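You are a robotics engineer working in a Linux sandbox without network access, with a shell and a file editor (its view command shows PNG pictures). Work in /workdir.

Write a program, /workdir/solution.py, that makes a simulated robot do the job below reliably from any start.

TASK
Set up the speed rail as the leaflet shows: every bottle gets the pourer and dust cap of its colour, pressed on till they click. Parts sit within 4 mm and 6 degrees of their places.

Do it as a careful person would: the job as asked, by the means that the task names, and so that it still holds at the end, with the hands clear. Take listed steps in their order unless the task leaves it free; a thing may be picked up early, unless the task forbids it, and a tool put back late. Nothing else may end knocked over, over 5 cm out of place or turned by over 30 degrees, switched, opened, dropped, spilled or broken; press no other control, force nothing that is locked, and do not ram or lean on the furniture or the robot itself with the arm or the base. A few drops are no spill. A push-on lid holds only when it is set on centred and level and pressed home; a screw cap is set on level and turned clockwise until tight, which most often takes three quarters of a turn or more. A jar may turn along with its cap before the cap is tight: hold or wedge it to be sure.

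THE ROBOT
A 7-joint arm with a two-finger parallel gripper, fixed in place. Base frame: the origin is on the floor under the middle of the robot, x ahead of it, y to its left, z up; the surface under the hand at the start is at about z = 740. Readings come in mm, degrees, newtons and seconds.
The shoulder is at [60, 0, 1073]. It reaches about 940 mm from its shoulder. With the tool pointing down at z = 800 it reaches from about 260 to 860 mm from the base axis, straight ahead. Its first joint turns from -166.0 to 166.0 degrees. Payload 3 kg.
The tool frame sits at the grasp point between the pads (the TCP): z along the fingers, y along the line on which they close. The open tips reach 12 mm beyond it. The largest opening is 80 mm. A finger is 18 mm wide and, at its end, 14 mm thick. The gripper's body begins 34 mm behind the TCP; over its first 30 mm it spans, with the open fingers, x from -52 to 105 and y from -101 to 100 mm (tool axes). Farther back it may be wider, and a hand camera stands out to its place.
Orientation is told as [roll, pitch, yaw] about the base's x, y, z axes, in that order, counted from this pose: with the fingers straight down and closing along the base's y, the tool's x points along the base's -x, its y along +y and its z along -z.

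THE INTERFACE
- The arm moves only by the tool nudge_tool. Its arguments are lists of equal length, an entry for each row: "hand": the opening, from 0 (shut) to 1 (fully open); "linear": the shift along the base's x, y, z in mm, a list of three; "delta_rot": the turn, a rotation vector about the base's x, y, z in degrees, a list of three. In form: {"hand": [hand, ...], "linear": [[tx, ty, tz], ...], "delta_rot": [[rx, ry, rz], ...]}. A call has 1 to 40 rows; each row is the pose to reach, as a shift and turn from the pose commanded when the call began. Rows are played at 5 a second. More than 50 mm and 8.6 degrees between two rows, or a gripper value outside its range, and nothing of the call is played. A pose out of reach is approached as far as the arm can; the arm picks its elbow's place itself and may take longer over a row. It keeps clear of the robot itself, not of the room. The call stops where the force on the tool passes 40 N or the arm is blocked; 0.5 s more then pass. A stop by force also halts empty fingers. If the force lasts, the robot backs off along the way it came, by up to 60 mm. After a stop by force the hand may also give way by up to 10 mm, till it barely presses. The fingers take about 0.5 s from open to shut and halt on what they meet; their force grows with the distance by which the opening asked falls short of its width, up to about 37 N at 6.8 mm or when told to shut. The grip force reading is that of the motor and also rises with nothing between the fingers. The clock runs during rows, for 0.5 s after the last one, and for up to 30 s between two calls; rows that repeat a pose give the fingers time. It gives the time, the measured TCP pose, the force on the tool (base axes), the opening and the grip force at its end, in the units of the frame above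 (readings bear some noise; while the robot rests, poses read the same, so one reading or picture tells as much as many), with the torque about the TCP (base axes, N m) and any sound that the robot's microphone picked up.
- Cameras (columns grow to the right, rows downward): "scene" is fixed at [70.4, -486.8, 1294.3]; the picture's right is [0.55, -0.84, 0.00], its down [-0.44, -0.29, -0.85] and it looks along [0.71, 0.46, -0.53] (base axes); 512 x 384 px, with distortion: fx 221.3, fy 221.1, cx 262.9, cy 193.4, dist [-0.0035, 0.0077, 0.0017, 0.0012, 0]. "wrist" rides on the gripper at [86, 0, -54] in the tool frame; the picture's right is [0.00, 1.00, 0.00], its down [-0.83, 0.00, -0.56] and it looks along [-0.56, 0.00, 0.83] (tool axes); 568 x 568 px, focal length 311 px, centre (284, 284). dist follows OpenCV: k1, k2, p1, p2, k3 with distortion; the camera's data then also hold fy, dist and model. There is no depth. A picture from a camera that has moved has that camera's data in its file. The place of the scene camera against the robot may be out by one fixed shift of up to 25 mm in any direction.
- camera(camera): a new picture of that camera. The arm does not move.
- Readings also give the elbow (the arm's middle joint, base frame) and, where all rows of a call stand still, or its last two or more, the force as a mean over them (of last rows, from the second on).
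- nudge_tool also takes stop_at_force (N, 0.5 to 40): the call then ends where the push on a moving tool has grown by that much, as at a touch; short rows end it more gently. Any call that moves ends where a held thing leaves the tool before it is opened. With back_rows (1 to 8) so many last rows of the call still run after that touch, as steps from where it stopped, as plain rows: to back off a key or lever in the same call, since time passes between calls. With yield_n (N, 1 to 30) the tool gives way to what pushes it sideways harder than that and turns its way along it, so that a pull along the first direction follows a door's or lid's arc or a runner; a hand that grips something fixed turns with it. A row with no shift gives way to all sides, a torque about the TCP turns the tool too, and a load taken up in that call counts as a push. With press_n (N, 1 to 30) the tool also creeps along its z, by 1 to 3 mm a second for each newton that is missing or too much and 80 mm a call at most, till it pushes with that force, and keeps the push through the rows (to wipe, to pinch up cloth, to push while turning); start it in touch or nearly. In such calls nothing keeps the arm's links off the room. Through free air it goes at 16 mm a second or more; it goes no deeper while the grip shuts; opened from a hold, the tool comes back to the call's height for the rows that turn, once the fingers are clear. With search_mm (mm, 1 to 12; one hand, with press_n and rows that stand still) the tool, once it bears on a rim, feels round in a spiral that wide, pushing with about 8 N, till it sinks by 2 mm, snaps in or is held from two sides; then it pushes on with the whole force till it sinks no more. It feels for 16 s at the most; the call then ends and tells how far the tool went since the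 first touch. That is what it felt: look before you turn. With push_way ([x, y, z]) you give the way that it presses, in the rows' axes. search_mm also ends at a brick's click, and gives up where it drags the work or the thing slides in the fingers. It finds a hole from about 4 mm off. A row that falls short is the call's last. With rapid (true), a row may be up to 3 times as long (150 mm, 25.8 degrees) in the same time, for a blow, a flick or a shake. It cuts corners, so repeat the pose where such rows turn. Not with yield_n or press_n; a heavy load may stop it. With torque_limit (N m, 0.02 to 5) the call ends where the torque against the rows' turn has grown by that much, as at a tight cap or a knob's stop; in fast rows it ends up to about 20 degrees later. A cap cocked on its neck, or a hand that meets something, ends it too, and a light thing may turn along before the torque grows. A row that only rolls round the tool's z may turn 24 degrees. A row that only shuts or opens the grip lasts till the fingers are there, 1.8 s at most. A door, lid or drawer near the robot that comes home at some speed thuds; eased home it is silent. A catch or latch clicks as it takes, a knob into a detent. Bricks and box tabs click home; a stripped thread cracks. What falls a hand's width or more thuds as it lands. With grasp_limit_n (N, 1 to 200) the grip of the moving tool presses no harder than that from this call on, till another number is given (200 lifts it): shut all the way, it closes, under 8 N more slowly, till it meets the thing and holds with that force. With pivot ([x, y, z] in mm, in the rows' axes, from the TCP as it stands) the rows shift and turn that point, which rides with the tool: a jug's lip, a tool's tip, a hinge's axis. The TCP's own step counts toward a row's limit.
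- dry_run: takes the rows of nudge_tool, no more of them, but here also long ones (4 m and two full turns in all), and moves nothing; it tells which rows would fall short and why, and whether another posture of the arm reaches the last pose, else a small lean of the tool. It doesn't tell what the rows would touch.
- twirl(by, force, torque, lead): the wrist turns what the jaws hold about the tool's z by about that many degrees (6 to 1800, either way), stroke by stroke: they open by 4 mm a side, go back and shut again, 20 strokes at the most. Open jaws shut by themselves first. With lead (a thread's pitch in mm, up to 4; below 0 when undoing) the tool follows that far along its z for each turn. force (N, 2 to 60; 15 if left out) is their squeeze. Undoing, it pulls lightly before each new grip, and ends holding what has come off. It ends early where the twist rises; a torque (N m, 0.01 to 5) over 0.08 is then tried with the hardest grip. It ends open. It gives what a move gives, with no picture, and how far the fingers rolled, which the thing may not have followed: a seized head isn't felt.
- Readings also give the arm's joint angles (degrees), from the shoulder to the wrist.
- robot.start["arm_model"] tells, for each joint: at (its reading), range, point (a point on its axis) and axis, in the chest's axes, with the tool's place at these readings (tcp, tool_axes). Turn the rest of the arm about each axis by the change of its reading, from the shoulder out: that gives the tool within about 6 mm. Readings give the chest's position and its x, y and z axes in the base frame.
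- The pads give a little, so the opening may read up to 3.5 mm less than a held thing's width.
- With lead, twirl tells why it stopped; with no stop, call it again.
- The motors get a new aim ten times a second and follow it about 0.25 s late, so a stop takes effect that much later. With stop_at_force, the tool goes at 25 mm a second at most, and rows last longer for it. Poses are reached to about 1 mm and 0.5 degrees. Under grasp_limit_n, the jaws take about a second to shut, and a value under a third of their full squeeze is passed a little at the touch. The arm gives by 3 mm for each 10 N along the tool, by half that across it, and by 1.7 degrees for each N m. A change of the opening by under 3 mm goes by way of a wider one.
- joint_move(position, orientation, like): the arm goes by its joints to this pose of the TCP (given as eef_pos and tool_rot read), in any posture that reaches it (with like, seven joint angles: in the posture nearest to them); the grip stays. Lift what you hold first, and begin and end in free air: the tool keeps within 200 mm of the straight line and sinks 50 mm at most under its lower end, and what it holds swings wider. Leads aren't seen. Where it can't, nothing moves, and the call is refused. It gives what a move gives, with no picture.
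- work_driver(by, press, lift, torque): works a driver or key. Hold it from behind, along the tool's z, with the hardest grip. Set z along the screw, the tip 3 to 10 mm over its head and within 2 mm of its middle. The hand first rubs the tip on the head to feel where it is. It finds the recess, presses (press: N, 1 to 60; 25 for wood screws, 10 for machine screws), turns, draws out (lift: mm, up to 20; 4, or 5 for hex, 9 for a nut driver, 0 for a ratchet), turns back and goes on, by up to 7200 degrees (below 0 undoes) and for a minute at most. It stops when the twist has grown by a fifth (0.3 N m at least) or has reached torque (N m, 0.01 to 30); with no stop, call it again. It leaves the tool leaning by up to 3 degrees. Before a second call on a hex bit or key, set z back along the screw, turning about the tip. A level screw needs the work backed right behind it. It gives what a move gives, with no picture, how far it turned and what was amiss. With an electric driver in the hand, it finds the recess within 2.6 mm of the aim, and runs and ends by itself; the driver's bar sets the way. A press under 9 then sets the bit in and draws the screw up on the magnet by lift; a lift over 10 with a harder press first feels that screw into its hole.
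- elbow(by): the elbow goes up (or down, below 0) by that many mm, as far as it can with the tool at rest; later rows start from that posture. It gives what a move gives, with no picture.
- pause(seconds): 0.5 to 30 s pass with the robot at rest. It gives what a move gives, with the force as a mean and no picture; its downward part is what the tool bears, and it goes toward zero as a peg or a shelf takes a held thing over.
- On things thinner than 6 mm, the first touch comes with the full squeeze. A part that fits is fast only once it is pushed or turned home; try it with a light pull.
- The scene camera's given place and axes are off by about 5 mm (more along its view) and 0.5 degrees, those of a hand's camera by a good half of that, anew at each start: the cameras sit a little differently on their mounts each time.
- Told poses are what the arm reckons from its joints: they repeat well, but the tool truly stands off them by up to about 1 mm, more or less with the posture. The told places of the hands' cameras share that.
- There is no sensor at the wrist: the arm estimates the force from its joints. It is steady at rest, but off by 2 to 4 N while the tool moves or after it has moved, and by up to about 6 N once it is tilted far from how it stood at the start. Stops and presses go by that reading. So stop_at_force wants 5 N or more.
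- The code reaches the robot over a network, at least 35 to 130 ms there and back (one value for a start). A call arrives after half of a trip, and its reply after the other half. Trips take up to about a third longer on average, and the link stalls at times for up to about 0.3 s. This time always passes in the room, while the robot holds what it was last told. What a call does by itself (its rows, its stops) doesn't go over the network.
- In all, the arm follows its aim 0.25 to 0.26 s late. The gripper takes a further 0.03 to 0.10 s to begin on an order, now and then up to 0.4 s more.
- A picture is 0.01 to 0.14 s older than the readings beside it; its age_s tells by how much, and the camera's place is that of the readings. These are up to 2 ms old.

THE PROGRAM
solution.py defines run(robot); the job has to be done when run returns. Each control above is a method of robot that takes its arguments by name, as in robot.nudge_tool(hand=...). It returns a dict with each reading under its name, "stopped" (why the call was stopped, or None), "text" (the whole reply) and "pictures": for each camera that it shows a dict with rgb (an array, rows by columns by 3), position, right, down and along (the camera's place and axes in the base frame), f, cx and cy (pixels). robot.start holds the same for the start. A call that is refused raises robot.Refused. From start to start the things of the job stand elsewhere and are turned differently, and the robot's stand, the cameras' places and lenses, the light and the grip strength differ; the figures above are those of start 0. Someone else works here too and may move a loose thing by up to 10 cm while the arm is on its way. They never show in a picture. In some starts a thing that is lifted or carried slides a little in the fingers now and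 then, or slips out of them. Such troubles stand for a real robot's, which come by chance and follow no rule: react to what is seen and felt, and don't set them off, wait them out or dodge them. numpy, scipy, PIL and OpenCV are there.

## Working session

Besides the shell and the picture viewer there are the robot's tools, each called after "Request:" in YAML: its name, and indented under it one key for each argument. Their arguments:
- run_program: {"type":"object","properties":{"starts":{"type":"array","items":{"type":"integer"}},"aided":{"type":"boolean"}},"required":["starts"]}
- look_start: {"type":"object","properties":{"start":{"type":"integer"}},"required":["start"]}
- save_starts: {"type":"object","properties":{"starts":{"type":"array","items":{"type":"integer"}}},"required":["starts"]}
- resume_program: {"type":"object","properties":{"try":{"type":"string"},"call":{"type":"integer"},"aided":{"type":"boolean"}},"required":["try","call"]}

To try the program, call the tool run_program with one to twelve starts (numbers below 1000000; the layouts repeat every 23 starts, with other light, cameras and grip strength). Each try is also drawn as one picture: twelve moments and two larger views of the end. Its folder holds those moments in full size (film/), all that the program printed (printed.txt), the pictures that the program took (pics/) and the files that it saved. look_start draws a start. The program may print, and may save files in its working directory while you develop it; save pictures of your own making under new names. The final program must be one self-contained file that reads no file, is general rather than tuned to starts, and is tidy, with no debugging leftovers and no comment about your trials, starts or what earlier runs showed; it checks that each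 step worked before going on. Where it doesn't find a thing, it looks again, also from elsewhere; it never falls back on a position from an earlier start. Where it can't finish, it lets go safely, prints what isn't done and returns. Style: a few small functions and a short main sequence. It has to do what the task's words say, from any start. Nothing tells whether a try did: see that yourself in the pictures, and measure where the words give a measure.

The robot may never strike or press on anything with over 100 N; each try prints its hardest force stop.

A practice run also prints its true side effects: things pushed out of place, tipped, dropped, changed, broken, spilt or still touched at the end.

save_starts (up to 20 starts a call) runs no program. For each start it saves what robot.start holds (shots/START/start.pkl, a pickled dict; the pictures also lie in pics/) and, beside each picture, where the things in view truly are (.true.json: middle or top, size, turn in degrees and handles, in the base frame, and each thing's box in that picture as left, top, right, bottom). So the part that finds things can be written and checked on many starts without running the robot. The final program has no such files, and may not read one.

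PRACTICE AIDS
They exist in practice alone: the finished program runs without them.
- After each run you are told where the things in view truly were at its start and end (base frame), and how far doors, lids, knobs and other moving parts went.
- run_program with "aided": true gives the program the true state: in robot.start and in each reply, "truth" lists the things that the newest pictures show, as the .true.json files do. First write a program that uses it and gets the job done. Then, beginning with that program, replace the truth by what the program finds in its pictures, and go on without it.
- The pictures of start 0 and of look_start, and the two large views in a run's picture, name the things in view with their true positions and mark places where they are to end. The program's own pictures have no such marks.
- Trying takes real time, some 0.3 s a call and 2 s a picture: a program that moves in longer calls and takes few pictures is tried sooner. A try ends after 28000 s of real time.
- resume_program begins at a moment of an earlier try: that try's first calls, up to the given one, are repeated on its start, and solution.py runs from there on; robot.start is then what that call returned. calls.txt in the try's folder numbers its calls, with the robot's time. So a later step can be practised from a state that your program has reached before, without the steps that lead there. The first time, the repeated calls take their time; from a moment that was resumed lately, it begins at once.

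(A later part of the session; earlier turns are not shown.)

```bash
cd /workdir && cat src/f_eyes.py; cat dev/fp.py; cat dev/t_fin.py
```

```text
# ---------------------------------------------------------------- looking

CLEARLY_THERE = 0.4  # the least likeness of a part in close views


class Eyes:
    """Takes the wrist camera to where it sees well, and keeps the world up to date."""

    def __init__(self, arm):
        self.arm, self.world, self.correction = arm, arm.world, np.eye(4)

    def snap(self):
        return View(self.arm.robot.camera(camera="wrist")["pictures"]["wrist"], self.correction, self.arm.reply["grip_width"])

    def view_from(self, pose):
        """A view from this pose of the tool, if the arm gets there."""
        with suppress(Trouble):
            if self.arm.twisted:
                self.arm.unwind()
            if self.arm.try_travel(pose):
                return self.snap()
        return None

    def view_poses(self, point, distance):
        """Tool poses that have the point in the clear part of the picture, the camera's places, and what each costs."""
        yaw, pitch, across, up, farther = grid((-80, -40, 0, 40, 80, 120), range(-35, 40, 18), (-27, 0, 27), (-3, 12, 27), (0, 50, 110)).T
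        rotation = tool_rotation(pitch[:, None] * Y, yaw + bearing(point))
        sight = unit(np.c_[np.tan(np.radians(np.c_[across, -up])), np.ones(len(up))]) @ CAMERA_MOUNT[:3, :3].T
        eyes = point - (distance + farther)[:, None] * np.einsum("nij,nj->ni", rotation, sight)
        cost = abs(yaw) / 12 + abs(pitch) / 6 + abs(across) / 9 + abs(up - 12) / 6 + farther / 6
        return frame(rotation, eyes - rotation @ CAMERA_MOUNT[:3, 3]), eyes, cost

    def look(self, point, sides, distance, part=None):
        """Views of the point from as near to these directions as the arm gets."""
        poses, eyes, cost = self.view_poses(point, distance)
        room, joints = self.arm.clearance(poses)
        cost += 1000 * ((room < 22) | (joints < 12)) - 4 * np.clip(self.world.in_sight(point, eyes, part), -12, 12)
        views = []
        for side in sides:
            apart = np.min([between(unit(eyes - point), unit(view.pose[:3, 3] - point)) for view in views], 0, initial=36)
            for k in np.argsort(cost + 0.8 * between(unit(eyes - point), side) - 1.5 * apart)[:5]:
                if cost[k] < 900 and (view := self.view_from(poses[k])):
                    views.append(view)
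                    break
        return views

    def look_closely(self, part, point):
        sides = heading(bearing(-point) + np.array([80, 0, -80]), np.array([64, 52, 64]))
        return self.look(point, sides, 150 + 0.6 * part.shape.length, part)

    def find_bench(self):
        """Finds the rail and the leaflet, and on the rail's marks how the camera truly sits. Gives views of the whole table."""
        arm, world, views = self.arm, self.world, []
        for side in (15, 45, -15, 75, -45, 30, 0):
            arm.unwind(side)
            views.append(self.snap())
            grey, bench = max(guess_bench(views[-1]), key=first, default=(0, None))
            if grey > 0.7:
                break
        else:
            raise Trouble("the rail is not in sight")
        world.bench, world.leaflet = bench, find_leaflet(views, bench)
        for yaw, pitch, roll in ((0, -10, 0), (70, 20, 0), (0, 10, 25), (-70, 20, 0), (0, 10, -25), (0, 35, 0)):
            rotation = tool_rotation((roll, pitch, 0), bearing(bench[:3, 0]) + yaw)
            if view := self.view_from(frame(rotation, apply(bench, (-70, 50, RAIL_TOP)) - rotation @ apply(CAMERA_MOUNT, (0, -50, 355)))):
                views.append(view)
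        views += self.sweep()
        self.correction, world.bench = calibrate(views, bench)
        views = [View(view.picture, self.correction, view.opening) for view in views]
        world.leaflet, world.unknown = find_leaflet(views, world.bench), 0
        return views

    def sweep(self, shift=0):
        """Views of the whole table."""
        views = []
        for x, y in [(-190, y) for y in (-420, -140, 140, 420)] + [(110, y) for y in (420, 140, -140, -420)]:
            point = apply(self.world.bench, (x + shift, y + shift, BOARD))
            views += self.look(point, heading(bearing(-point) + shift + np.array([75, -75]), 68), 340)
        return views

    def survey(self):
        """Finds the bench and, roughly, all the parts."""
        find_parts(self.world, self.find_bench(), self.world.parts)

    def measure(self, part):
        """Looks closely at where the part is thought to be; tells whether it is there."""
        centre = part.foot + part.shape.length / 2 * part.axis
        views = self.look_closely(part, centre)
        finds = [settle(views, guess) for _, guess in [(1, part), *guess_poses(self.world, views, part, centre)]]
        if self.world.host(part):  # unlike what goes in a pocket, it cannot be inside the rail's outline
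            finds = [find for find in finds if self.world.has_room(find[1], [])]
        score, found = max(finds, key=first, default=(0, None))
        if len(views) > 1 and score > CLEARLY_THERE and has_its_colour(views, found):
            part.foot, part.axis = found.foot, found.axis
            return True
        return False

    def tours(self, near):
        """Sets of views for a search: round a place, all over the table, along the rail and over the table again."""
        if near is not None:
            sides = heading(bearing(-near) + np.array([130, 60, 0, -60, -130]), np.array([66, 66, 48, 66, 66]))
            yield self.look(near * (1, 1, 0) + BOARD * UP, sides, 270)
        with suppress(Trouble):
            self.arm.unwind()
        yield self.sweep(40)
        sides = heading(bearing(-self.world.bench[:3, 0]), np.array([40, 70, 100]))
        yield [view for point in apply(self.world.bench, grid([0], range(-149, 212, 72), [RAIL_TOP])) for view in self.look(point, sides, 230)]
        yield self.sweep(-40)

    def search(self, parts, near=None):
        """Looks for the parts until they are all found or there is nowhere left to look."""
        for views in self.tours(near):
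            find_parts(self.world, views, parts)
            for part in parts:
                if part.foot is not None and not self.measure(part):
                    part.foot = None
            parts = [part for part in parts if part.foot is None]
            if not parts:
                return

    def locate(self, part):
        if not self.measure(part):
            self.search([part], near=part.foot)

    def locate_all(self, parts):
        missing = [part for part in parts if part.foot is None]
        if missing:
            self.search(missing)
        for part in sorted((part for part in parts if part not in missing), key=lambda part: bearing(part.foot)):
            self.locate(part)

    def look_after_mishap(self, part, where):
        """Finds a part again that may have fallen at this place, and the loose ones that it may have hit."""
        self.arm.robot.pause(seconds=3)
        seated = self.world.seated(part)
        if part.foot is None and norm((where - seated.foot)[:2]) < 25:
            part.foot, part.axis = seated.foot + 5 * UP, UP
        if part.foot is None:
            self.search([part], near=where)
        else:
            self.locate(part)
        for other in self.world.placed([part]):
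            if not other.done and norm((other.middle - where)[:2]) < 70 + part.shape.length:
                self.locate(other)

    def confirm(self, part, within):
        """Tells from one picture whether the part is still this near to where it was."""
        view = self.snap()
        score, found = fit_pose([view], part, lambda rows: (part.middle + rows @ [X, Y], np.tile(part.axis, (len(rows), 1))), (1.5, 1.5))
        return score > 0.3 and norm(found.foot - part.foot) < within

    def follow_hold(self, may_swing):
        """Looks whether the held part has slid in the fingers, and notes where it now is."""
        slid = slid_in_hand(self.snap(), self.arm.held, may_swing)
        self.arm.held = slid or self.arm.held
        return bool(slid)

    def check_seat(self, part, clicked=False):
        """Looks at the part's seat from the front of the rail and notes whether it sits there. Gives the views."""
        goal, front = self.world.seated(part), bearing(-self.world.bench[:3, 0])
        views = self.look(goal.middle, heading(front + np.array([40, 0, -40]), 35), 130 + 0.7 * part.shape.length, part)
        score, found = settle(views, goal)
        seen = score > CLEARLY_THERE - 0.1 and norm(found.foot - goal.foot) < 3.5 and between(found.axis, UP) < 5
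        if seen:
            off = (found.foot - goal.foot) * (1, 1, 0)
            part.foot, part.axis = goal.foot + off / max(norm(off) / POCKET_PLAY, 1), UP
        part.done = bool(seen or clicked)
        return views
"""pictures of an untraced run by call number"""
import cv2,numpy as np,glob,os,sys
def picmap(run):
    d=f'/workdir/runs/{run}/'
    cams=[int(l.split()[0]) for l in open(d+'calls.txt') if 'camera' in l]
    pics=sorted(glob.glob(d+'pics/*_wrist.png'),key=lambda p:int(os.path.basename(p).split('_')[0]))[1:]
    return dict(zip(cams,pics))
if __name__=='__main__':
    m=picmap(sys.argv[1]); ns=[int(a) for a in sys.argv[2:]]
    ims=[cv2.imread(m[n]) for n in ns]
    for im,n in zip(ims,ns): cv2.putText(im,str(n),(5,20),0,0.7,(0,255,255),2)
    cv2.imwrite('/tmp/m.png',np.hstack(ims)); print([m[n] for n in ns])
import sys,json; sys.path[:0]=['/workdir','/workdir/dev']
from solution import *
from fp import picmap
np.set_printoptions(precision=1,suppress=True,linewidth=200)
class Fin:
    def __init__(s,run):
        s.m=picmap(run); s.ns=list(s.m)
        vs=[s.view(n,80,np.eye(4)) for n in s.ns[:23]]
        for v in vs:
            g,b=max(guess_bench(v),key=first,default=(0,None))
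            if g>0.7: break
        s.C,s.bench=calibrate(vs,b); s.world=World([],s.bench,find_leaflet([s.view(n) for n in s.ns[:23]],s.bench),0)
    def view(s,n,op=80,C=None):
        p=json.load(open(s.m[n][:-3]+'json')); p['rgb']=cv2.imread(s.m[n])[...,::-1].copy()
        return View(p,s.C if C is None else C,op)
```

```bash
cd /workdir && cat src/d_find.py
```

```text
# ---------------------------------------------------------------- finding things in pictures

TAG_COLOURS = dict(green=(60, 130, 40), red=(200, 40, 35), white=(225, 215, 200), yellow=(225, 185, 40))
# How far round each bottle its name runs, and how far off the middle of the label it is printed.
NAME_ARCS = dict(black=(115, 0), yellow=(115, -2), white=(83, 0), red=(115, 0), green=(59, -2))


def guess_bench(view):
    """Frames that put the rail's red and green tags on blobs of those colours, each with how grey the rail then is."""
    def blobs(colour):
        _, _, stats, centres = cv2.connectedComponentsWithStats(np.uint8(view.tints[colour] > 127))
        return view.on_level(centres[1:][stats[1:, cv2.CC_STAT_AREA] > 20], RAIL_TOP)

    top = np.r_[grid([37], range(-205, 210, 15), [RAIL_TOP]), grid([-37, -20, 0, 20], range(-149, 212, 72), [RAIL_TOP])]
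    for red, green, twist in product(blobs("red"), blobs("green"), (0, -2, 2, -4, 4)):
        if 60 < norm(red - green) < 85:
            rotation = turn((bearing(red - green) - 90 + twist) * UP)
            bench = frame(rotation, (red + green) / 2 - rotation @ (TAG_X, -77, RAIL_TOP))
            yield view.tint("steel", view.project(apply(bench, top))[None]).mean() - abs(twist) / 300, bench


def landmarks():
    """The tags on the rail and the holes in the block: their places and how they look from above, 2 pixels a mm."""
    def pattern(cover, colour, ground):
        return np.float32(ground + np.clip(cover + 0.5, 0, 1)[..., None] * np.subtract(colour, ground))

    x, y = abs(np.mgrid[-15:16, -60:61] / 2)
    for colour, rgb in TAG_COLOURS.items():
        yield np.array([TAG_X, POCKET_Y[colour], RAIL_TOP]), pattern(np.minimum(5 - x, 24 - y), rgb, (85, 80, 78))
    for hole in BLOCK_HOLES:
        yield np.array(hole), pattern(9.25 - np.hypot(*np.mgrid[-26:27, -26:27] / 2), (30, 20, 10), (200, 150, 90))


def sight_landmarks(view, bench):
    """The place and the pixel of each landmark that the view shows clearly."""
    for place, pattern in landmarks():
        rows, columns = np.add(pattern.shape[:2], 80)
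        patch = place + grid(range(rows), range(columns), [0]) / 2 - (rows // 2 / 2, columns // 2 / 2, 0)
        pixels = view.project(apply(bench, patch)).reshape(rows, columns, 2)
        fits = cv2.matchTemplate(np.float32(sample(view.rgb, pixels)), pattern, cv2.TM_CCOEFF_NORMED)
        row, column = np.unravel_index(fits.argmax(), fits.shape)
        found = pixels[row:row + rows - 80, column:column + columns - 80]
        if fits.max() > 0.84 and sample(view.free, found).min() > 0.5:
            yield place, found[len(found) // 2, found.shape[1] // 2]


def calibrate(views, bench):
    """The camera's correction and the bench frame that explain the landmarks in all views."""
    sightings = [(inv(view.told), *sighting) for view in views for sighting in sight_landmarks(view, bench)]
    if len(sightings) < 20:
        raise Trouble("too little of the rail is in sight")
    to_told, places, pixels = map(np.array, zip(*sightings))

    def frames(numbers):
        return frame(turn(numbers[:3]), numbers[3:6]), bench @ frame(turn(numbers[6] * UP), (*numbers[7:], 0))

    def misses(numbers):
        correction, moved = frames(numbers)
        return (views[0].pixels(apply(inv(correction) @ to_told @ moved, places[:, None])[:, 0]) - pixels).ravel()

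    fit = least_squares(misses, np.zeros(9), loss="soft_l1", f_scale=0.3)
    if np.median(abs(fit.fun)) > 1:
        raise Trouble("the pictures of the rail do not agree")
    return frames(fit.x)


def find_leaflet(views, bench):
    """The frame of the leaflet's foot edge, where white paper borders on the wood."""
    def poses(numbers):
        return bench @ frame(turn(numbers[:, 2:] * UP) @ turn(30 * Y), numbers * (1, 1, 0) + TABLE * UP)

    def contrast(numbers, sharpness):
        gap, total = (14, 6, 2.5)[sharpness], 0
        for out, view in product((gap, -gap), views):
            border = np.r_[grid([0], range(-200, 201, 20), [-out]), grid([0], [-210 - out, 210 + out], range(10, 150, 15))]
            total -= out * view.tint("steel", view.project(apply(poses(numbers), border))).mean(1)
        return total

    tries = grid(range(110, 240, 10), range(-200, 201, 10), range(-12, 13, 4))
    return poses(climb(contrast, tries[contrast(tries, 0).argmax()], (6, 6, 2))[0][None])[0]


def views_of(world, views, part, point):
    """The nearest few of the views that show this point."""
    views = [view for view in views if sample(view.free, view.project(point + part.shape.radius * CORNERS)[None]).mean() > 0.7]
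    views.sort(key=lambda view: norm(view.pose[:3, 3] - point))
    return [view for view in views if world.in_sight(point, view.pose[None, :3, 3], part)[0] > 0][:5]


def over_wood(world, view):
    """A weight for each pixel: high where nothing is known to be but the bare table or board."""
    def corners(pose, box):
        return apply(pose, grid(*zip(*box)))

    fixtures = [(corners(world.bench, RAIL_BOX), 0.12), (corners(world.leaflet, LEAFLET_BOX), 0.12)]
    tags = [(corners(world.bench, np.add(TAG_BOX, POCKET_Y[colour] * Y)), 0.02) for colour in COLOURS]
    weight = np.ones_like(view.free)
    for points, share in fixtures + tags + [(part.skin, 0.02) for part in world.placed()]:
        if apply(inv(view.pose), points)[:, 2].min() > 10 or share > 0.1:
            cv2.fillConvexPoly(weight, cv2.convexHull(view.project(points).astype(np.int32)), share)
    return weight * view.free


def likely_spots(world, views, part):
    """Free spots of the table over which the views agree on the part's colour, the likeliest first."""
    xs, ys = range(-440, 370, 3), range(-720, 720, 3)
    flat, found = apply(world.bench, grid(xs, ys, [0])).reshape(len(xs), len(ys), 3), []
    for height in part.shape.shows_at:
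        spots, agreed, seen = flat + (world.ground(flat) + height)[..., None] * UP, np.zeros(flat.shape[:2]), 0.7
        for view in views:
            pixels = view.project(spots)
            weight = sample(over_wood(world, view), pixels)
            tint = np.maximum(view.tint(part.colour, pixels), view.tint("steel", pixels) / 2 * (part.shape is BOTTLE))
            agreed, seen = agreed + tint * weight, seen + weight
        blob = blur(agreed / seen, part.shape.radius / 6) - 0.7 * blur(agreed / seen, part.shape.radius / 2)
        peaks = (blob == ndimage.maximum_filter(blob, 5, mode="constant", cval=1)) & (blob > 0.03)
        free = world.distance(spots[peaks], world.placed([part])) > 0.4 * part.shape.radius
        found += zip(blob[peaks][free], spots[peaks][free])
    spots = []
    for _, spot in sorted(found, key=first, reverse=True):
        if all(norm((spot - other)[:2]) > 0.7 * part.shape.radius for other in spots):
            spots.append(spot)
    return spots[:8]


def fit_pose(views, part, poses, spread):
    """The best of a family of poses, each made from a row of numbers near zero: (likeness, part)."""
    numbers, score = climb(lambda rows, sharpness: likeness(views, part, *poses(rows), sharpness), np.zeros(len(spread)), spread)
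    return score, part.at(*(values[0] for values in poses(numbers[None])))


def settle(views, guess):
    """Fits a roughly known pose to the views; its height and slope change only if that is clearly better."""
    across, rise = turn(swing(UP, guess.axis)).T[:2], 90 - between(guess.axis, UP)

    def slid(rows):
        return guess.middle + rows * (1, 1, 0), heading(bearing(guess.axis) + np.degrees(rows[:, 2] / guess.shape.length), rise)

    def loose(rows):
        return level.middle + rows[:, :3], unit(level.axis + rows[:, 3:] @ across / guess.shape.length)

    score, level = fit_pose(views, guess, slid, (3, 3, 6))
    better, tilted = fit_pose(views, guess, loose, (2, 2, 3, 5, 5))
    return (better, tilted) if better > score + (0.06 if rise > 89 else 0.015) else (score, level)


def guess_poses(world, views, part, spot):
    """The best standing pose near this spot and the best lying ones, either way round, each after its likeness."""
    def best(axis, along):
        forward = heading(bearing(axis))
        spots = spot + grid(along, np.linspace(-0.4, 0.4, 5) * shape.radius) @ [forward, np.cross(UP, forward)]
        axes = np.tile(axis, (len(spots), 1))
        middles = world.resting(shape, spots, axes)
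        scores = likeness(views, part, middles, axes, 0)
        return scores.max(), part.at(middles[scores.argmax()], axis)

    shape = part.shape
    shifts = shape.middle - np.arange(0.2 * shape.length, 0.75 * shape.length, 4.5)
    lying = [best(heading(*angles), shifts) for angles in product(range(0, 360, 12), shape.rises)]
    one_way = max(lying, key=first)
    other_way = max((pair for pair in lying if pair[1].axis[:2] @ one_way[1].axis[:2] < 0), key=first)
    return best(UP, np.linspace(-0.4, 0.4, 5) * shape.radius), one_way, other_way


def recognise(world, views, part, spots):
    """The poses near these spots that look most like the part, each after its likeness."""
    guesses = []
    for spot in spots:
        near = views_of(world, views, part, spot)
        guesses += [(*guess, near) for guess in guess_poses(world, near[:4], part, spot)] if len(near) > 1 else []
    finds = [(*settle(near, guess), near) for _, guess, near in sorted(guesses, key=first)[-6:]]
    return [(score, found) for score, found, near in finds if has_its_colour(near, found)]


def find_parts(world, views, parts):
    """Gives each of these parts the pose that looks most like it; those that are not seen get none."""
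    def turn_of(part):  # the things that are hardest to mistake come first
        return 3 if part.shape is not BOTTLE else dict(black=1, white=2).get(part.colour, 0)

    for part in parts:
        part.foot = None
    for _, group in groupby(sorted(parts, key=turn_of), turn_of):
        finds = [(*find, part) for part in group for find in recognise(world, views, part, likely_spots(world, views, part))]
        for score, found, part in sorted(finds, key=first, reverse=True):
            if score > 0.25 and part.foot is None and world.has_room(found, world.placed()):
                part.foot, part.axis = found.foot, found.axis


def slid_in_hand(view, held, may_swing):
    """The held part's new pose in the tool frame, if it has clearly slid down or swung between the pads."""
    tool = view.told @ inv(CAMERA_MOUNT)
    down = unit(-tool[2, :3] * (1, 0, 1))

    def poses(rows):  # down, across, toward a pad, swing
        swung = turn(rows[:, 3:] * Y)
        return swung @ held.middle + abs(rows[:, :1]) * down + rows[:, 1:3] @ [np.cross(Y, down), Y], swung @ held.axis

    def fit(usual, share):
        def score(rows, sharpness):
            middles, axes = poses(rows)
            doubt = np.minimum(np.square(rows / usual), (2, 99, 99, 99)).sum(1) / 40
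            return likeness([view], held, apply(tool, middles), axes @ tool[:3, :3].T, sharpness) - doubt

        return climb(score, np.zeros(4), np.multiply(usual, share))[::-1]

    loose = (8, 1, 1, 30 if may_swing else 3)
    shares = (0.2, (0.6, 0.5, 0.5, 0.1), (2, 0.5, 0.5, 0.1), (0.2, 0.5, 0.5, 0.8))
    firm, _ = fit((1, 1, 1, 2), 0.7)
    best, numbers = max((fit(loose, share) for share in shares), key=first)
    return held.at(*(values[0] for values in poses(numbers[None]))) if best > max(firm + 0.1, 0.28) else None


def label_bearing(views, bottle):
    """The direction in which a standing bottle's label faces; where no view shows it, the middle of the hidden side."""
    angles, lettered = np.arange(360), np.zeros(360)
    band = bottle.foot + bottle.shape.radius * heading(angles) + np.arange(55, 66)[:, None, None] * bottle.axis
    for view in views:
        grey = sample(view.rgb, view.project(band)).mean(2)
        darkest = np.maximum(0.55 * ndimage.maximum_filter(grey, (1, 19)), 60)  # so that a fringe beside the paper is no stroke
        shade = np.log(np.maximum(grey, darkest) + 25)
        strokes = ramp(np.sort(ndimage.black_tophat(shade, (1, 9)), 0)[-3], 0.1, 0.2)
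        aside = abs(wrap(angles - bearing(view.pose[:3, 3] - bottle.foot)))
        clear = ramp(aside, 55, 40) * sample(view.free, view.project(band)).min(0)
        lettered += (ndimage.grey_closing(strokes, 15, mode="wrap") - 0.5) * clear + aside / 1e5
    usual, off_centre = NAME_ARCS[bottle.colour]
    fits = [width * ndimage.uniform_filter1d(lettered, width, mode="wrap") - 0.05 * abs(width - usual)
            for width in range(usual - 14, usual + 15, 2)]
    return np.max(fits, 0).argmax() - off_centre
```

```bash
cd /workdir && cat src/e_plan.py
```

```text
# ---------------------------------------------------------------- planning how to move a part

# Where the pads may pinch each shape: (height, cost). Costs from ASIDE_ONLY on are too loose for seating it.
ASIDE_ONLY = 40
PINCHES = {BOTTLE: [(129.5, 0), (86, 40), (74, 40), (60, 40), (40, 55), (22, 65), (10, 75)],
           POURER: [(28.5, 0), (25.5, 2), (44, 45), (9, 60)],
           CAP: [(24, 0), (19, 2), (12, 40), (5, 55)],
           JIGGER: [(68, 0), (54, 3), (35, 40), (77, 40), (10, 50)]}
EASY = {True: 35, False: 70}  # the cost up to which a move is easy, for an upright part and a lying one
EXTRA_MOVE = 20  # the cost of one more move as such
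CREEP_LEVER, SWING_LEVER = 33, 40  # with its weight farther to the side, a bottle creeps or swings between the pads
ALL_ROUND = frame(turn(np.arange(0, 360, 7.5)[:, None] * UP), np.zeros(3))
FINGER_BALLS = sum(len(box_balls(*box, radius)) for box, radius in zip(hand_boxes(0), (3, 3, 5, 5, 5, 5)))


@dataclass(eq=False)
class Hold:
    """A way to hold a shape: the tool's pose beside the upright shape, which may be turned about its axis."""
    pose: np.ndarray
    width: float
    widest: float
    cost: float
    scoop: bool = False  # a scoop fits only the shape as it lies


@dataclass
class Stance:
    """A pose of the tool at a part, and how far the fingers open there."""
    cost: float = np.inf
    pose: np.ndarray = None
    opening: int = 0


@dataclass
class Move:
    """How a part gets to a goal; the cost is infinite if there is no way."""
    cost: float = np.inf
    part: Part = None
    goal: Part = None
    hold: Hold = None
    pick: Stance = None
    drop: Stance = None

    def __bool__(self):
        return bool(self.cost < np.inf)


def pinches(shape):
    """Holds with the pads on either side of the axis or a little off it, the fingers at each slant to it, the plainest first."""
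    for (height, cost), slant, off in product(PINCHES[shape], sorted(range(-140, 141, 10), key=abs), (0, 3, -3, 5.5, -5.5)):
        shallow, sidelong = np.sign(off) * np.sin(np.radians(slant)) > 0.4, (slant, abs(off)) == (0, 3)
        if off and not (shallow or sidelong):
            continue
        rotation = turn(slant * Y) @ TOOL_DOWN
        pose = frame(rotation, height * UP - 3 * rotation[:, 2] + off * X)
        x, _, z = apply(pose, grid(range(-9, 10), [0], range(-6, 13))).T
        width = 2 * np.sqrt(np.max(shape.radius_at(z) ** 2 - x ** 2))
        balls = hand_balls(round(width))
        balls = balls[balls[:, 3] > 3]
        room = min((shape.distance(apply(pose, balls[:, :3]), -drop * UP, UP) - balls[:, 3]).min() for drop in (0, 10))
        weakness = 3 + max(50 - height, 0) / 5 if shape is BOTTLE else 1.5
        if room > 2.5:
            yield Hold(pose, width, 2 * shape.radius_at(np.arange(z.min(), shape.length)).max(), cost + weakness * abs(off))


def scoops(shape):
    """Rough holds, askew or end to end, that get a small lying part out of a corner."""
    axis = heading(0, shape.rises[0])
    lying = Part(shape, "", shape.depth(axis) * UP - 0.45 * shape.length * axis * (1, 1, 0), axis)
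    for yaw, pitch, aside, tips in product(range(0, 360, 20), range(-45, 46, 15), (0, -5, 5), (3, 6)):
        rotation = tool_rotation(pitch * Y, yaw)
        ends = lying.skin @ rotation[:, 1]
        pads = (ends.max() + ends.min()) / 2 * rotation[:, 1] + aside * heading(yaw) + (tips + 9 * abs(rotation[2]).sum()) * UP
        pose = inv(lying.pose) @ frame(rotation, pads - 3 * rotation[:, 2])
        yield Hold(pose, 10, np.ptp(ends), 70 + 2 * abs(aside) + tips + 20 * abs(rotation[0, 1]), scoop=True)


@cache
def holds(shape):
    return [*pinches(shape), *(scoops(shape) if shape in (POURER, CAP) else ())]


def lever(poses, part):
    """How far to the side of the fingers a bottle's weight hangs."""
    return norm((poses[..., :3, 3] - part.foot - 56 * part.axis)[..., :2], axis=-1) * (part.shape is BOTTLE)


def all_round(hold, part):
    """The tool's poses for this hold all round the part, and what each costs by the tool's lean and the load's lever."""
    poses = part.pose @ (ALL_ROUND[:not part.upright] if hold.scoop else ALL_ROUND) @ hold.pose
    lean, skew, load = between(poses[:, :3, 2], -UP), abs(poses[:, 2, 1]), lever(poses, part)
    usable = (lean < 76) & (skew < 0.45)
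    return poses[usable], (lean / 6 + lean ** 2 / 250 + 40 * skew + load / 3 + 70 * (load > SWING_LEVER))[usable]


def best_stance(arm, hold, part, others):
    """The easiest of the ways round the part that leave room for the hand and the arm."""
    def room(balls, parts=others):
        return np.min(arm.world.distance(apply(poses, balls[:, :3]), parts) - balls[:, 3], 1, initial=99)

    def crowding(room, least, scale):
        return np.where(room > least, scale / np.clip(room, least, 12 * least) - scale / 12 / least, np.inf)

    def finger_cost(opening):  # at a price, the fingers may graze a fixture, though not a loose part
        opened, shut = (hand_balls(width)[:FINGER_BALLS] for width in (opening, round(hold.width)))
        to_fixtures = room(np.vstack([opened, shut]), [])
        left = np.minimum(room(opened), to_fixtures)
        grazing = np.where((left > -2) & (left == to_fixtures), 45 - 15 * np.minimum(left, 1.2), np.inf)
        return np.minimum(crowding(left, 1.2, 25), grazing)

    poses, cost = all_round(hold, part)
    cost = cost + crowding(room(hand_balls(0)[FINGER_BALLS:]), 3, 100)
    poses, cost = poses[cost < np.inf], cost[cost < np.inf]
    openings = round(hold.widest) + np.array([16, 8, 5])
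    fingers = np.array([finger_cost(opening) for opening in openings]) + [[0], [6], [20]]
    cost, openings = cost + fingers.min(0), openings[fingers.argmin(0)]
    poses, openings, cost = (values[cost < np.inf] for values in (poses, openings, cost))
    if not len(poses):
        return Stance()
    wrist, joints = arm.wrist_clearance(poses, others)
    twist = abs(wrap(lean_and_yaw(poses)[1] - bearing(poses[:, :3, 3])))
    cost = cost + crowding(wrist, 5, 100) + crowding(joints, 5, 100) + twist / 30
    for failed in arm.failed:
        gap, alike = norm((poses - failed)[:, :3, 3], axis=1), norm((poses - failed)[:, :3, :3], axis=(1, 2)) < 0.6
        cost += alike * np.select([gap < 2.5, gap < 70], [100, 40])
    return Stance(cost.min(), poses[cost.argmin()], openings[cost.argmin()])


class Site:
    """A part in some pose among other parts, and the best stance that each hold has there."""

    def __init__(self, arm, part, others):
        self.part, self.stance = part, cache(lambda hold: best_stance(arm, hold, part, others))
        self.least_cost = cache(lambda hold: np.min(all_round(hold, part)[1], initial=np.inf))

    @property
    def in_reach(self):
        return any(self.stance(hold).cost < np.inf for hold in holds(self.part.shape))


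def plan_move(start, end):
    """The easiest way to pick a part up at one site and to let go of it at another."""
    best, part, goal = Move(), start.part, end.part
    usable = [hold for hold in holds(part.shape) if hold.cost < ASIDE_ONLY or not goal.done]
    for least, hold in sorted(((hold.cost + start.least_cost(hold) + end.least_cost(hold), hold) for hold in usable), key=first):
        if least >= best.cost - 5:
            break
        pick = start.stance(hold)
        if hold.cost + pick.cost >= best.cost or (goal.upright and lever(pick.pose, part) > CREEP_LEVER):
            continue
        if (cost := hold.cost + pick.cost + end.stance(hold).cost) < best.cost:
            best = Move(cost, part, goal, hold, pick, end.stance(hold))
    return best


def others_by_then(world, part):
    """The other parts as they will be when the turn of this one comes."""
    before = [] if part.shape is BOTTLE else STEPS[:STEPS.index(part.shape) + 1]
    return [world.seated(other) if other.shape in before else other for other in world.placed([part])]


def plan_direct(arm, part, others):
    return plan_move(Site(arm, part, others), Site(arm, arm.world.seated(part), others))


def spare_spots(world, part):
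    """A few roomy spots on the table in front of the board, within easy reach, the best first."""
    spots = apply(world.bench, grid(range(-320, -225 - int(part.shape.length / 3), 15), range(-460, 461, 20), [TABLE]))
    taken = np.vstack([other.skin for other in world.placed()])
    room = norm((spots[:, None] - taken)[..., :2], axis=2).min(1) - part.shape.length / 2
    cost = abs(norm(spots[:, :2], axis=1) - 480) / 4 + norm(spots - part.foot, axis=1) / 25 - np.minimum(room, 90)
    for _ in range(5):
        spot = spots[cost.argmin()]
        cost[norm(spots - spot, axis=1) < 100] = np.inf
        yield spot


def poses_on(world, part, spot):
    """Ways to leave the part on a spot: standing and, unless it stands now, lying with its top away from the robot."""
    shape = part.shape
    lying = [] if part.upright else heading(bearing(spot) + np.arange(-110, 111, 55), shape.rises[0])
    return [part.at(world.resting(shape, spot + (shape.middle - shape.length / 2) * axis, axis), axis) for axis in [UP, *lying]]


def plan_aside(arm, part):
    """A move to a spare spot, from which the part will be easy to seat, at once or after it has been stood up."""
    world, best, lowest = arm.world, Move(), np.inf
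    now, then = world.placed([part]), others_by_then(world, part)
    start, seat = Site(arm, part, now), Site(arm, world.seated(part), then)
    for spot in spare_spots(world, part) if start.in_reach else ():
        standing, *lying = (Site(arm, goal, then) for goal in poses_on(world, part, spot))
        from_standing = plan_move(standing, seat).cost
        for site in (standing, *lying):
            move = plan_move(start, Site(arm, site.part, now))
            if move.cost + from_standing >= lowest:
                continue
            onward = min(plan_move(site, seat).cost, plan_move(site, standing).cost + EXTRA_MOVE + from_standing)
            if move.cost + onward < lowest:
                best, lowest = move, move.cost + onward
        if lowest < best.cost + EASY[part.upright] + EXTRA_MOVE:
            break
    return best


def plan_clearing(arm, part, movable, depth=2):
    """A move that sets the part aside or, if it is hemmed in, one of the movable parts that is in its way."""
    def free_without(*gone):
        return Site(arm, part, world.placed([part, *gone, *(rider for other in gone for rider in world.riders(other))])).in_reach

    world, movable = arm.world, [other for other in movable if other is not part]
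    gaps = [(norm((part.skin - other.middle)[:, :2], axis=1).min(), other) for other in movable]
    near = [other for gap, other in sorted(gaps, key=lambda pair: (pair[1].done, pair[0])) if gap < 220]
    move = plan_aside(arm, part)
    if move or not depth or free_without() or not free_without(*near):
        return move
    for other in [other for other in near if free_without(other)] + near:
        move = move or plan_clearing(arm, other, movable, depth - 1)
    return move


def plan_seating(arm, part):
    """The next move toward seating the part: straight to its seat if that is easy, else by way of a spare spot."""
    others = arm.world.placed([part])
    direct = plan_direct(arm, part, others)
    if direct.cost < EASY[part.upright] + 25 * part.moves or (direct and arm.world.loosely_on(part)):
        return direct
    detour = plan_aside(arm, part) if direct else plan_clearing(arm, part, [other for other in others if not other.done])
    return detour if detour.cost + EXTRA_MOVE < direct.cost else direct


def plan_turn(arm, bottle, by):
    """The hold, the first stance and the last pose for turning a bottle in its pocket, as far as there is room."""
    site, seat = Site(arm, bottle, arm.world.placed([bottle])), arm.world.seated(bottle)
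    angles = np.linspace(-by / 2, by / 2, 13) + abs(by) / 9  # the last joint has more room to the left
    for share, hold in product((1, 0.5, 0.25, 0.1), holds(BOTTLE)):
        if hold.cost < ASIDE_ONLY and (stance := site.stance(hold)).cost < np.inf:
            arc = frame(turn(share * angles[:, None] * UP), bottle.foot) @ shifted(stance.pose, -bottle.foot)
            if np.min(arm.clearance(arc, stance.opening)) > 1:
                return hold, Stance(0, arc[0], stance.opening), shifted(arc[-1], seat.foot - bottle.foot)
    raise Trouble(f"there is no room to turn the {bottle}")


def will_be_hemmed_in(arm, part):
    """Whether the bottles in the rail will make it much harder to get at the part."""
    later = plan_direct(arm, part, others_by_then(arm.world, part)).cost
    return later > EASY[part.upright] and later >= plan_direct(arm, part, []).cost + 15
```

```bash
cd /workdir && cat src/a_model.py; cat src/c_vision.py
```

```text
"""Sets up the speed rail as its leaflet shows: bottles (labels to the front), pourers, dust caps, jigger.

Lengths are in mm, angles in degrees, and poses are 4 x 4 matrices. The bench frame lies under the
middle of the rail, with x toward the leaflet, y along the rail to the left and z as in the base frame.
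"""
from contextlib import suppress
from dataclasses import dataclass, field
from functools import cache, cached_property
from itertools import groupby, product

import cv2
import numpy as np
from numpy.linalg import inv, norm
from scipy import ndimage
from scipy.optimize import least_squares
from scipy.spatial.transform import Rotation

X, Y, UP = np.eye(3)
CORNERS = np.array(list(product((-1.0, 1.0), repeat=3)))
TOOL_DOWN = np.diag([-1.0, 1.0, -1.0])
TABLE, BOARD, POCKET_FLOOR, BLOCK_TOP, RAIL_TOP = 740.0, 750.0, 758.0, 774.0, 782.0
COLOURS = ("black", "yellow", "white", "red", "green")
POCKET_X, POCKET_PLAY, TAG_X = 3.8, 1.3, -34.0
POCKET_Y = dict(black=175.0, yellow=103.0, white=31.0, red=-41.0, green=-113.0, steel=-180.0)
BLOCK_HOLES = [(-130.0, 48.0 + 56 * k, BLOCK_TOP) for k in range(5)]

# Boxes in the bench frame, each as its lowest and its highest corner.
BOARD_BOX = ((-166, -379, 700), (122, 379, BOARD))
RAIL_BOX = ((-42, -215, TABLE), (42, 215, RAIL_TOP))
TAG_BOX = ((TAG_X - 6, -25, RAIL_TOP), (TAG_X + 6, 25, RAIL_TOP))  # as if in front of a pocket at y = 0
BLOCK_BOX = ((-149, 24, 700), (-111, 296, BLOCK_TOP))
PEG_BOXES = [((-134, -52 - 56 * k, 700), (-126, -44 - 56 * k, 763)) for k in range(5)]
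ROOM_BOX = ((-3000, -730, 0), (375, 3000, 3000))
# The leaflet and its stand, in the frame of its foot edge, with z up the sheet.
LEAFLET_BOX, STAND_BOX = ((0, -211, -5), (8, 211, 306)), ((0, -175, -5), (150, 175, 306))


class Trouble(Exception):
    """A step did not work out."""


# ---------------------------------------------------------------- geometry

def first(pair):
    return pair[0]


def unit(v):
    return v / np.maximum(norm(v, axis=-1, keepdims=True), 1e-9)


def heading(degrees, rise=0.0):
    """Unit vectors with this compass direction and this rise over the level."""
    a, b = np.broadcast_arrays(np.radians(degrees), np.radians(rise))
    return np.stack([np.cos(a) * np.cos(b), np.sin(a) * np.cos(b), np.sin(b)], -1)


def bearing(v):
    return np.degrees(np.arctan2(v[..., 1], v[..., 0]))


def between(a, b):
    return np.degrees(np.arccos(np.clip((a * b).sum(-1), -1, 1)))


def wrap(degrees):
    return (degrees + 180) % 360 - 180


def turn(vector):
    """Rotation matrices of rotation vectors."""
    vector = np.array(vector, float)
    return Rotation.from_rotvec(vector.reshape(-1, 3), degrees=True).as_matrix().reshape(vector.shape + (3,))


def turn_vector(matrix):
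    return Rotation.from_matrix(matrix).as_rotvec(degrees=True)


def swing(a, b):
    """The shortest rotation vector that takes direction a to direction b."""
    return unit(np.cross(a, b)) * between(a, b)[..., None]


def frame(rotation, place):
    pose = np.zeros(np.broadcast_shapes(np.shape(rotation)[:-2], np.shape(place)[:-1]) + (4, 4))
    pose[..., :3, :3], pose[..., :3, 3], pose[..., 3, 3] = rotation, place, 1
    return pose


def shifted(pose, by):
    return frame(pose[..., :3, :3], pose[..., :3, 3] + by)


def apply(pose, points):
    """Points of a frame in its parent's axes; several poses give one set of points each."""
    place = pose[:3, 3] if pose.ndim == 2 else pose[..., None, :3, 3]
    return np.asarray(points, float) @ np.swapaxes(pose[..., :3, :3], -1, -2) + place


def grid(*axes):
    return np.stack(np.meshgrid(*axes, indexing="ij"), -1).reshape(-1, len(axes)).astype(float)


def box_distance(points, box):
    low, high = np.array(box, float)
    out = np.abs(points - (low + high) / 2) - (high - low) / 2
    x, y, z = np.moveaxis(out, -1, 0)
    outside = np.sqrt(np.maximum(x, 0) ** 2 + np.maximum(y, 0) ** 2 + np.maximum(z, 0) ** 2)
    return outside + np.minimum(np.maximum(np.maximum(x, y), z), 0)


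# ---------------------------------------------------------------- the parts and the bench

class Shape:
    """A solid of revolution made of pieces, each a finish and a profile of (height, radius).

    rises: the slope of its axis in each way that it can lie.
    shows_at: the heights over the ground at which its colour shows best, standing and lying.
    """

    def __init__(self, name, pieces, rises, shows_at):
        self.name, self.rises, self.shows_at = name, rises, shows_at
        self.pieces = [(finish, np.array(profile, float)) for finish, profile in pieces]
        self.profile = np.vstack([profile for _, profile in self.pieces])
        self.length, self.radius = self.profile.max(0)
        self.middle = dict(self.pieces)["paint"][[0, -1], 0].mean()
        height, out = np.meshgrid(np.arange(-40, 190, 0.5), np.arange(0, 70, 0.5), indexing="ij")
        solid = (out <= self.radius_at(height)) & (height >= 0) & (height <= self.length)
        self.field = (ndimage.distance_transform_edt(~solid) - ndimage.distance_transform_edt(solid)) / 2

    def radius_at(self, height):
        return np.interp(height, *self.profile.T)

    def distance(self, points, foot, axis):
        offset = points - foot
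        height = offset @ axis
        out = np.sqrt(np.maximum(np.einsum("...i,...i", offset, offset) - height ** 2, 0))
        h, r = np.clip(height, -40, 189), np.minimum(out, 69)
        return self.field[(2 * h + 80.5).astype(int), (2 * r + 0.5).astype(int)] + np.hypot(height - h, out - r)

    def depth(self, axis):
        """How far the lowest point lies under the foot."""
        rise = axis[..., 2:]
        return (self.profile[:, 1] * np.sqrt(np.maximum(1 - rise ** 2, 0)) - self.profile[:, 0] * rise).max(-1)

    def skin(self, foot, axis):
        """Points all over the surface."""
        heights = np.linspace(0, self.length, 10)
        rings = np.vstack([self.profile, np.c_[heights, self.radius_at(heights)]])
        around = heading(np.arange(0, 360, 30)) @ turn(swing(UP, axis)).T
        return (foot + rings[:, None, :1] * axis + rings[:, None, 1:] * around).reshape(-1, 3)


BOTTLE = Shape("bottle", [("glass", [(0, 22), (4, 25.7), (35.3, 25.7)]), ("label", [(35.3, 26), (70, 26)]),
                          ("paint", [(70, 26), (85, 26)]), ("glass", [(85, 25.6), (94, 25.6), (118, 12.5), (145, 13.4)])],
               rises=[0], shows_at=[65, 28])
POURER = Shape("pourer", [("black", [(0, 6.2), (4, 8.2), (20.3, 8.8)]), ("paint", [(20.3, 14.8), (31, 14.8)]),
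                          ("steel", [(31, 4.9), (60, 2.7)])], rises=[21, -8], shows_at=[28, 17])
CAP = Shape("dust cap", [("paint", [(0, 8.9), (28, 9), (32, 7.7), (35, 0.5)])], rises=[0, 34], shows_at=[24, 11])
JIGGER = Shape("jigger", [("mirror", [(0, 18.8), (35, 10), (77, 19)]), ("paint", [(77, 19), (83, 20.3)])],
               rises=[1], shows_at=[82, 26])
STEPS = [BOTTLE, POURER, CAP, JIGGER]
SEAT_HEIGHT = {BOTTLE: POCKET_FLOOR, POURER: POCKET_FLOOR + 124, CAP: POCKET_FLOOR + 156, JIGGER: POCKET_FLOOR}


@dataclass(eq=False)
class Part:
    shape: Shape
    colour: str
    foot: np.ndarray = None
    axis: np.ndarray = None
    done: bool = False
    moves: int = 0
    silent_presses: int = 0

    def __str__(self):
        return f"{self.colour} {self.shape.name}"

    @property
    def middle(self):
        return self.foot + self.shape.middle * self.axis

    @property
    def upright(self):
        return bool(self.axis[2] > 0.95)

    @property
    def pose(self):
        return frame(turn(bearing(self.axis) * UP) @ turn(between(self.axis, UP) * Y), self.foot)

    @property
    def skin(self):
        return self.shape.skin(self.foot, self.axis)

    def moved(self, by):
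        return Part(self.shape, self.colour, apply(by, self.foot), by[:3, :3] @ self.axis)

    def at(self, middle, axis):
        return Part(self.shape, self.colour, middle - self.shape.middle * axis, axis)


@dataclass
class World:
    """What is known of the room: the frames of the bench and of the leaflet's foot, and the parts."""
    parts: list = field(default_factory=list)
    bench: np.ndarray = None
    leaflet: np.ndarray = None
    unknown: float = 190.0  # how high over the table things may stand that have not been seen yet

    def placed(self, but=()):
        """The parts whose poses are known. What has been pressed on goes wherever its bottle goes."""
        parts = [self.riding(part) if part.done and self.host(part) else part for part in self.parts if part not in but]
        return [part for part in parts if part.foot is not None]

    def named(self, shape, colour):
        return next((part for part in self.parts if (part.shape, part.colour) == (shape, colour)), None)

    def host(self, part):
        """The part on which this one sits in the end, if any."""
        return self.named({POURER: BOTTLE, CAP: POURER}.get(part.shape), part.colour)

    def riders(self, part):
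        """What has been pressed on to this part, and on to that."""
        on_it = [other for other in self.parts if other.done and self.host(other) is part]
        return on_it + [rider for other in on_it for rider in self.riders(other)]

    def riding(self, part):
        """A pourer or a cap as it sits on its bottle."""
        bottle = self.named(BOTTLE, part.colour)
        foot = None if bottle.foot is None else bottle.foot + (SEAT_HEIGHT[part.shape] - POCKET_FLOOR) * bottle.axis
        return Part(part.shape, part.colour, foot, bottle.axis, done=True)

    def seated(self, part):
        """The part as it is to end."""
        bottle, pocket = self.named(BOTTLE, part.colour), apply(self.bench, (POCKET_X, POCKET_Y[part.colour], 0))
        x, y, _ = bottle.foot if self.host(part) and bottle.done else pocket
        return Part(part.shape, part.colour, np.array([x, y, SEAT_HEIGHT[part.shape]]), UP, done=True)

    def loosely_on(self, part):
        """Whether a pourer or a cap is in its place and only has to be pressed home."""
        return bool(self.host(part)) and part.upright and norm((part.foot - self.seated(part).foot) / (4, 4, 12)) < 1

    def ground(self, points):
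        """The height of the table, board, block or rail under these points."""
        flat, boxes = apply(inv(self.bench), points) * (1, 1, 0) + (0, 0, TABLE), (RAIL_BOX, BLOCK_BOX, BOARD_BOX)
        return np.select([box_distance(flat, box) <= 0 for box in boxes], [high[2] for _, high in boxes], TABLE)

    def resting(self, shape, spots, axes):
        """Where the middle of a part is when it rests on the ground at these spots with these axes."""
        height = self.ground(spots) + shape.depth(axes) + shape.middle * axes[..., 2]
        return spots * (1, 1, 0) + height[..., None] * UP

    def in_sight(self, point, eyes, part=None):
        """The room round the line of sight from each eye to a point of this part."""
        rays = point + unit(eyes - point)[:, None] * np.arange(12, 200, 6)[:, None]
        return self.distance(rays, self.placed([part])).min(1)

    def has_room(self, part, others):
        """Whether the part could be where it is without being inside a fixture or one of the others."""
        return self.distance(np.vstack([part.skin, part.middle]), others).min() > -7

    def distance(self, points, parts):
        """From each point to the nearest of the fixtures and of these parts."""
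        nearest = points[..., 2] - TABLE - self.unknown
        if self.bench is None:
            return nearest
        local, at_leaflet = apply(inv(self.bench), points), apply(inv(self.leaflet), points)
        nearest = np.minimum(nearest, -box_distance(local, ROOM_BOX))
        for box in (LEAFLET_BOX, STAND_BOX):
            nearest = np.minimum(nearest, box_distance(at_leaflet, box))
        low = points[..., 2] < RAIL_TOP + 100
        for box in [BOARD_BOX, RAIL_BOX, BLOCK_BOX] + PEG_BOXES:
            nearest[low] = np.minimum(nearest[low], box_distance(local[low], box))
        for part in parts:
            near = (np.abs(points[..., 0] - part.middle[0]) < 150) & (np.abs(points[..., 1] - part.middle[1]) < 150)
            nearest[near] = np.minimum(nearest[near], part.shape.distance(points[near], part.foot, part.axis))
        return nearest


# ---------------------------------------------------------------- pictures

EDGE_MARKS, TINT_MARKS = 72, 18
EDGE_TRUST = dict(paint=1.0, label=1.0, steel=0.7, black=0.6, glass=0.7, mirror=0.4)


def ramp(value, zero, one):
    return np.clip((value - zero) / (one - zero), 0, 1)


def blur(image, sigma):
    return cv2.GaussianBlur(image.astype(np.float32), (0, 0), sigma)


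def sample(image, pixels):
    """The image's values at a table of pixel positions; zero outside."""
    return cv2.remap(image, pixels.astype(np.float32), None, cv2.INTER_LINEAR)


class View:
    """A picture from the wrist camera, whose true pose differs from the told one by the correction."""

    def __init__(self, picture, correction, opening):
        axes = Rotation.from_matrix(np.c_[picture["right"], picture["down"], picture["along"]]).as_matrix()
        self.told, self.correction, self.opening = frame(axes, picture["position"]), correction, opening
        self.picture, self.rgb, self.focus = picture, np.asarray(picture["rgb"], np.uint8), picture["f"]
        self.centre = np.float32([picture["cx"], picture["cy"]]) - 0.5

    @property
    def pose(self):
        return self.told @ self.correction

    def pixels(self, in_camera):
        return in_camera[..., :2] * (self.focus / np.maximum(in_camera[..., 2:], 1)) + self.centre

    def project(self, points):
        return self.pixels(apply(inv(self.pose), points))

    def on_level(self, pixels, height):
        rays = np.c_[(pixels - self.centre) / self.focus, np.ones(len(pixels))] @ self.pose[:3, :3].T
        return self.pose[:3, 3] + rays * (height - self.pose[2, 3]) / rays[:, 2:]

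    @cached_property
    def free(self):
        """1 where the hand does not hide the room."""
        free, to_camera = np.ones(self.rgb.shape[:2], np.float32), inv(CAMERA_MOUNT @ self.correction)
        for low, high in hand_boxes(self.opening)[:7]:
            corners = self.pixels(apply(to_camera, grid(*zip(low - 2, high + 2))))
            cv2.fillConvexPoly(free, cv2.convexHull(corners.astype(np.int32)), 0)
        return free

    @cached_property
    def tints(self):
        """For each colour, how much each pixel looks like it, from 0 to 255."""
        red, green, blue = cv2.split(np.log(blur(self.rgb, 0.8) + 12))
        rosy, sunny = red - green, green - blue
        pale = np.interp(green, (3, 4, 4.8, 5.6), (0.9, 1, 0.8, 0.35)).astype(np.float32) - rosy - sunny
        pale -= np.clip(np.percentile(pale[self.free > 0], 35), -0.2, 0.1)
        plain = ramp(abs(rosy - 0.4 * sunny), 0.25, 0.12)
        dark = ramp(pale, 0.15, 0.35) * ramp(green, 5.05, 4.75)
        tints = dict(red=ramp(rosy - 0.4 * sunny, 0.35, 0.65),
                     green=ramp(rosy - 0.3 * sunny, -0.15, -0.35) * ramp(rosy, 0.04, -0.06),
                     yellow=ramp(sunny - 1.5 * rosy, 0.35, 0.65) * ramp(rosy, -0.05, 0.03),
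                     black=np.maximum(dark, ramp(green, 3.7, 3.3)) * ramp(abs(rosy - 0.4 * sunny - 0.1), 0.4, 0.22),
                     white=ramp(pale, 0.05, 0.3) * ramp(green - pale, 4.1, 4.4) * plain,
                     steel=ramp(pale, -0.05, 0.4) * plain)
        return {colour: np.uint8(255 * tint * self.free) for colour, tint in tints.items()}

    def tint(self, colour, pixels):
        return sample(self.tints[colour], pixels) / np.float32(255)

    @cached_property
    def edges(self):
        """Edge normals as vectors of the doubled angle, about 1000 long on a clear edge; from blurred to sharp."""
        shade = np.log(blur(self.rgb, 0.7) + 25)
        dx, dy = (cv2.Scharr(shade, -1, *order, scale=1 / 32) for order in ((1, 0), (0, 1)))
        xx, yy, xy = (dx * dx).sum(2), (dy * dy).sum(2), (dx * dy).sum(2)
        edges = np.dstack([xx - yy, 2 * xy]) / (np.sqrt((xx + yy) * blur(xx + yy, 1.5)) + 0.002)[..., None]
        edges *= self.free[..., None]
        return np.int16([blur(edges, 3) * 2000, blur(edges, 1.3) * 1200, edges * 850])


@cache
def sketches(shape):
    """The shape as seen from each rise over its x axis: both ends of short edge strokes, then spots on and beside its paint."""
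    def clear(points, way):
        ray = points[:, None] + np.geomspace(1, 150, 30)[:, None] * way
        within = (ray[..., 2] > 0) & (ray[..., 2] < shape.length)
        return ~(within & (norm(ray[..., :2], axis=2) < shape.radius_at(ray[..., 2]) - 0.2)).any(1)

    def spaced(weights, count):
        return np.searchsorted(np.cumsum(weights), (np.arange(count) + 0.5) * weights.sum() / count)

    def curves(eye):
        for finish, profile in shape.pieces:
            for height, radius in profile:
                sharp = height in profile[[0, -1], 0] and (shape.profile == (height, radius)).all(1).sum() == 1
                yield finish, sharp, height * UP + radius * circle
            for low, high in zip(profile, profile[1:]):
                cosine, side = (high - low)[1] / (high - low)[0] * eye[2] / eye[0], np.linspace(low, high, len(circle))
                for angle in np.degrees(np.arccos(cosine)) * np.array([-1, 1]) if abs(cosine) < 1 else ():
                    yield finish, True, side[:, :1] * UP + side[:, 1:] * heading(angle)

    def sketch(eye):
        finish, sharp, lines = map(np.array, zip(*curves(eye)))
        finish, sharp = finish.repeat(len(circle)), sharp.repeat(len(circle))
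        starts, strokes = lines.reshape(-1, 3), np.gradient(lines, axis=1).reshape(-1, 3)
        seen, rim = clear(starts, eye) * norm(np.cross(strokes, eye), axis=1), clear(starts, -eye)
        edge = spaced(seen * (sharp | rim) * [EDGE_TRUST[name] for name in finish], EDGE_MARKS)
        border = starts[spaced(seen * (finish == "paint") * (rim + 0.01), TINT_MARKS)] - middle
        beside = border + 5 * unit(border - np.outer(border @ eye, eye))
        facing = circle[spaced(np.maximum(circle @ eye + 0.05, 0), TINT_MARKS)]
        on = facing * (shape.radius_at(shape.middle) - 2.5) + np.resize([-3, 3], (TINT_MARKS, 1)) * UP
        return np.vstack([starts[edge], (starts + unit(strokes))[edge], middle + on, middle + beside])

    circle, middle = heading(np.arange(0, 360, 6)), shape.middle * UP
    return np.float32([sketch(eye).T for eye in heading(0, np.arange(-88, 90, 4))])


def edge_support(view, starts, ends, sharpness):
    """How well the picture's edges run along these strokes."""
    dx, dy = ends[..., 0] - starts[..., 0], ends[..., 1] - starts[..., 1]
    edge = sample(view.edges[sharpness], starts) / np.float32(1000)
    return np.maximum((edge[..., 0] * (dy * dy - dx * dx) - edge[..., 1] * 2 * dx * dy) / (dx * dx + dy * dy + 1e-9), -0.2)


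def mark_pixels(view, shape, middles, axes):
    """Where the view shows the shape's sketch in each of these poses: starts, ends, spots on and spots beside the paint."""
    feet, up = apply(inv(view.pose), middles - shape.middle * axes), axes @ view.pose[:3, :3]
    eye = -unit(feet + shape.middle * up)
    across = unit(np.cross(up, eye))
    marks = sketches(shape)[np.minimum((180 - between(eye, up)) // 4, 44).astype(int)]
    marks = np.float32(np.stack([np.cross(across, up), across, up], 2)) @ marks + np.float32(feet[..., None])
    return np.split(view.pixels(marks.transpose(0, 2, 1)), np.cumsum([EDGE_MARKS, EDGE_MARKS, TINT_MARKS]), 1)


def likeness(views, part, middles, axes, sharpness=2):
    """How much the views look as if the part were in each of these poses (about 0 to 1)."""
    totals = np.zeros((5, len(middles)))
    for view in views:
        starts, ends, *spots = mark_pixels(view, part.shape, middles, axes)
        inside, outside = (view.tint(part.colour, pixels) for pixels in spots)
        totals += [values.mean(1) for values in (edge_support(view, starts, ends, sharpness), sample(view.free, starts),
                                                 inside, outside, sample(view.free, np.hstack(spots)))]
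    edges, (inside, outside) = totals[0] / (totals[1] + 0.1), totals[2:4] / (totals[4] + 0.1)
    return (0.8 * edges + 0.2 * (inside - outside)) * ramp(inside, -0.05, 0.3)


def has_its_colour(views, part):
    """Whether the spots on the paint of a part that has been found vote for the colour that was looked for."""
    votes = []
    for view in views:
        if part.shape is BOTTLE and between(unit(view.pose[:3, 3] - part.middle), part.axis) < 20:
            continue  # the band round a bottle does not show from above
        _, _, on_paint, _ = mark_pixels(view, part.shape, part.middle[None], part.axis[None])
        red, green, blue = np.log(sample(view.rgb, on_paint)[sample(view.free, on_paint) > 0.9] + 12.0).T
        light = 2 * green - np.log(np.median(view.rgb[view.free > 0, 1]) + 12)
        rules = dict(red=red - green > 0.6, green=red - green < -0.08, yellow=green - blue > 0.58, white=light > 4.05)
        votes += list(np.select(list(rules.values()), list(rules), "black"))
    return part.shape is JIGGER or votes.count(part.colour) >= 0.8 * max(map(votes.count, COLOURS))


def climb(score, start, spread, rounds=16):
    """The numbers near the start with the best score, and that score; from blurred edges to sharp ones."""
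    random, best, scatter = np.random.default_rng(0), np.array(start, float), np.diag(np.square(spread))
    for step in range(rounds):
        steps = random.multivariate_normal(0 * best, scatter, 40 * len(best))
        elite = steps[np.argsort(score(best + steps, (step > 0) + (step > 6)))[-4 * len(best):]]
        best, scatter = best + elite.mean(0), 0.3 * scatter + 0.7 * elite.T @ elite / len(elite)
    return best, score(best[None], 2)[0]
```

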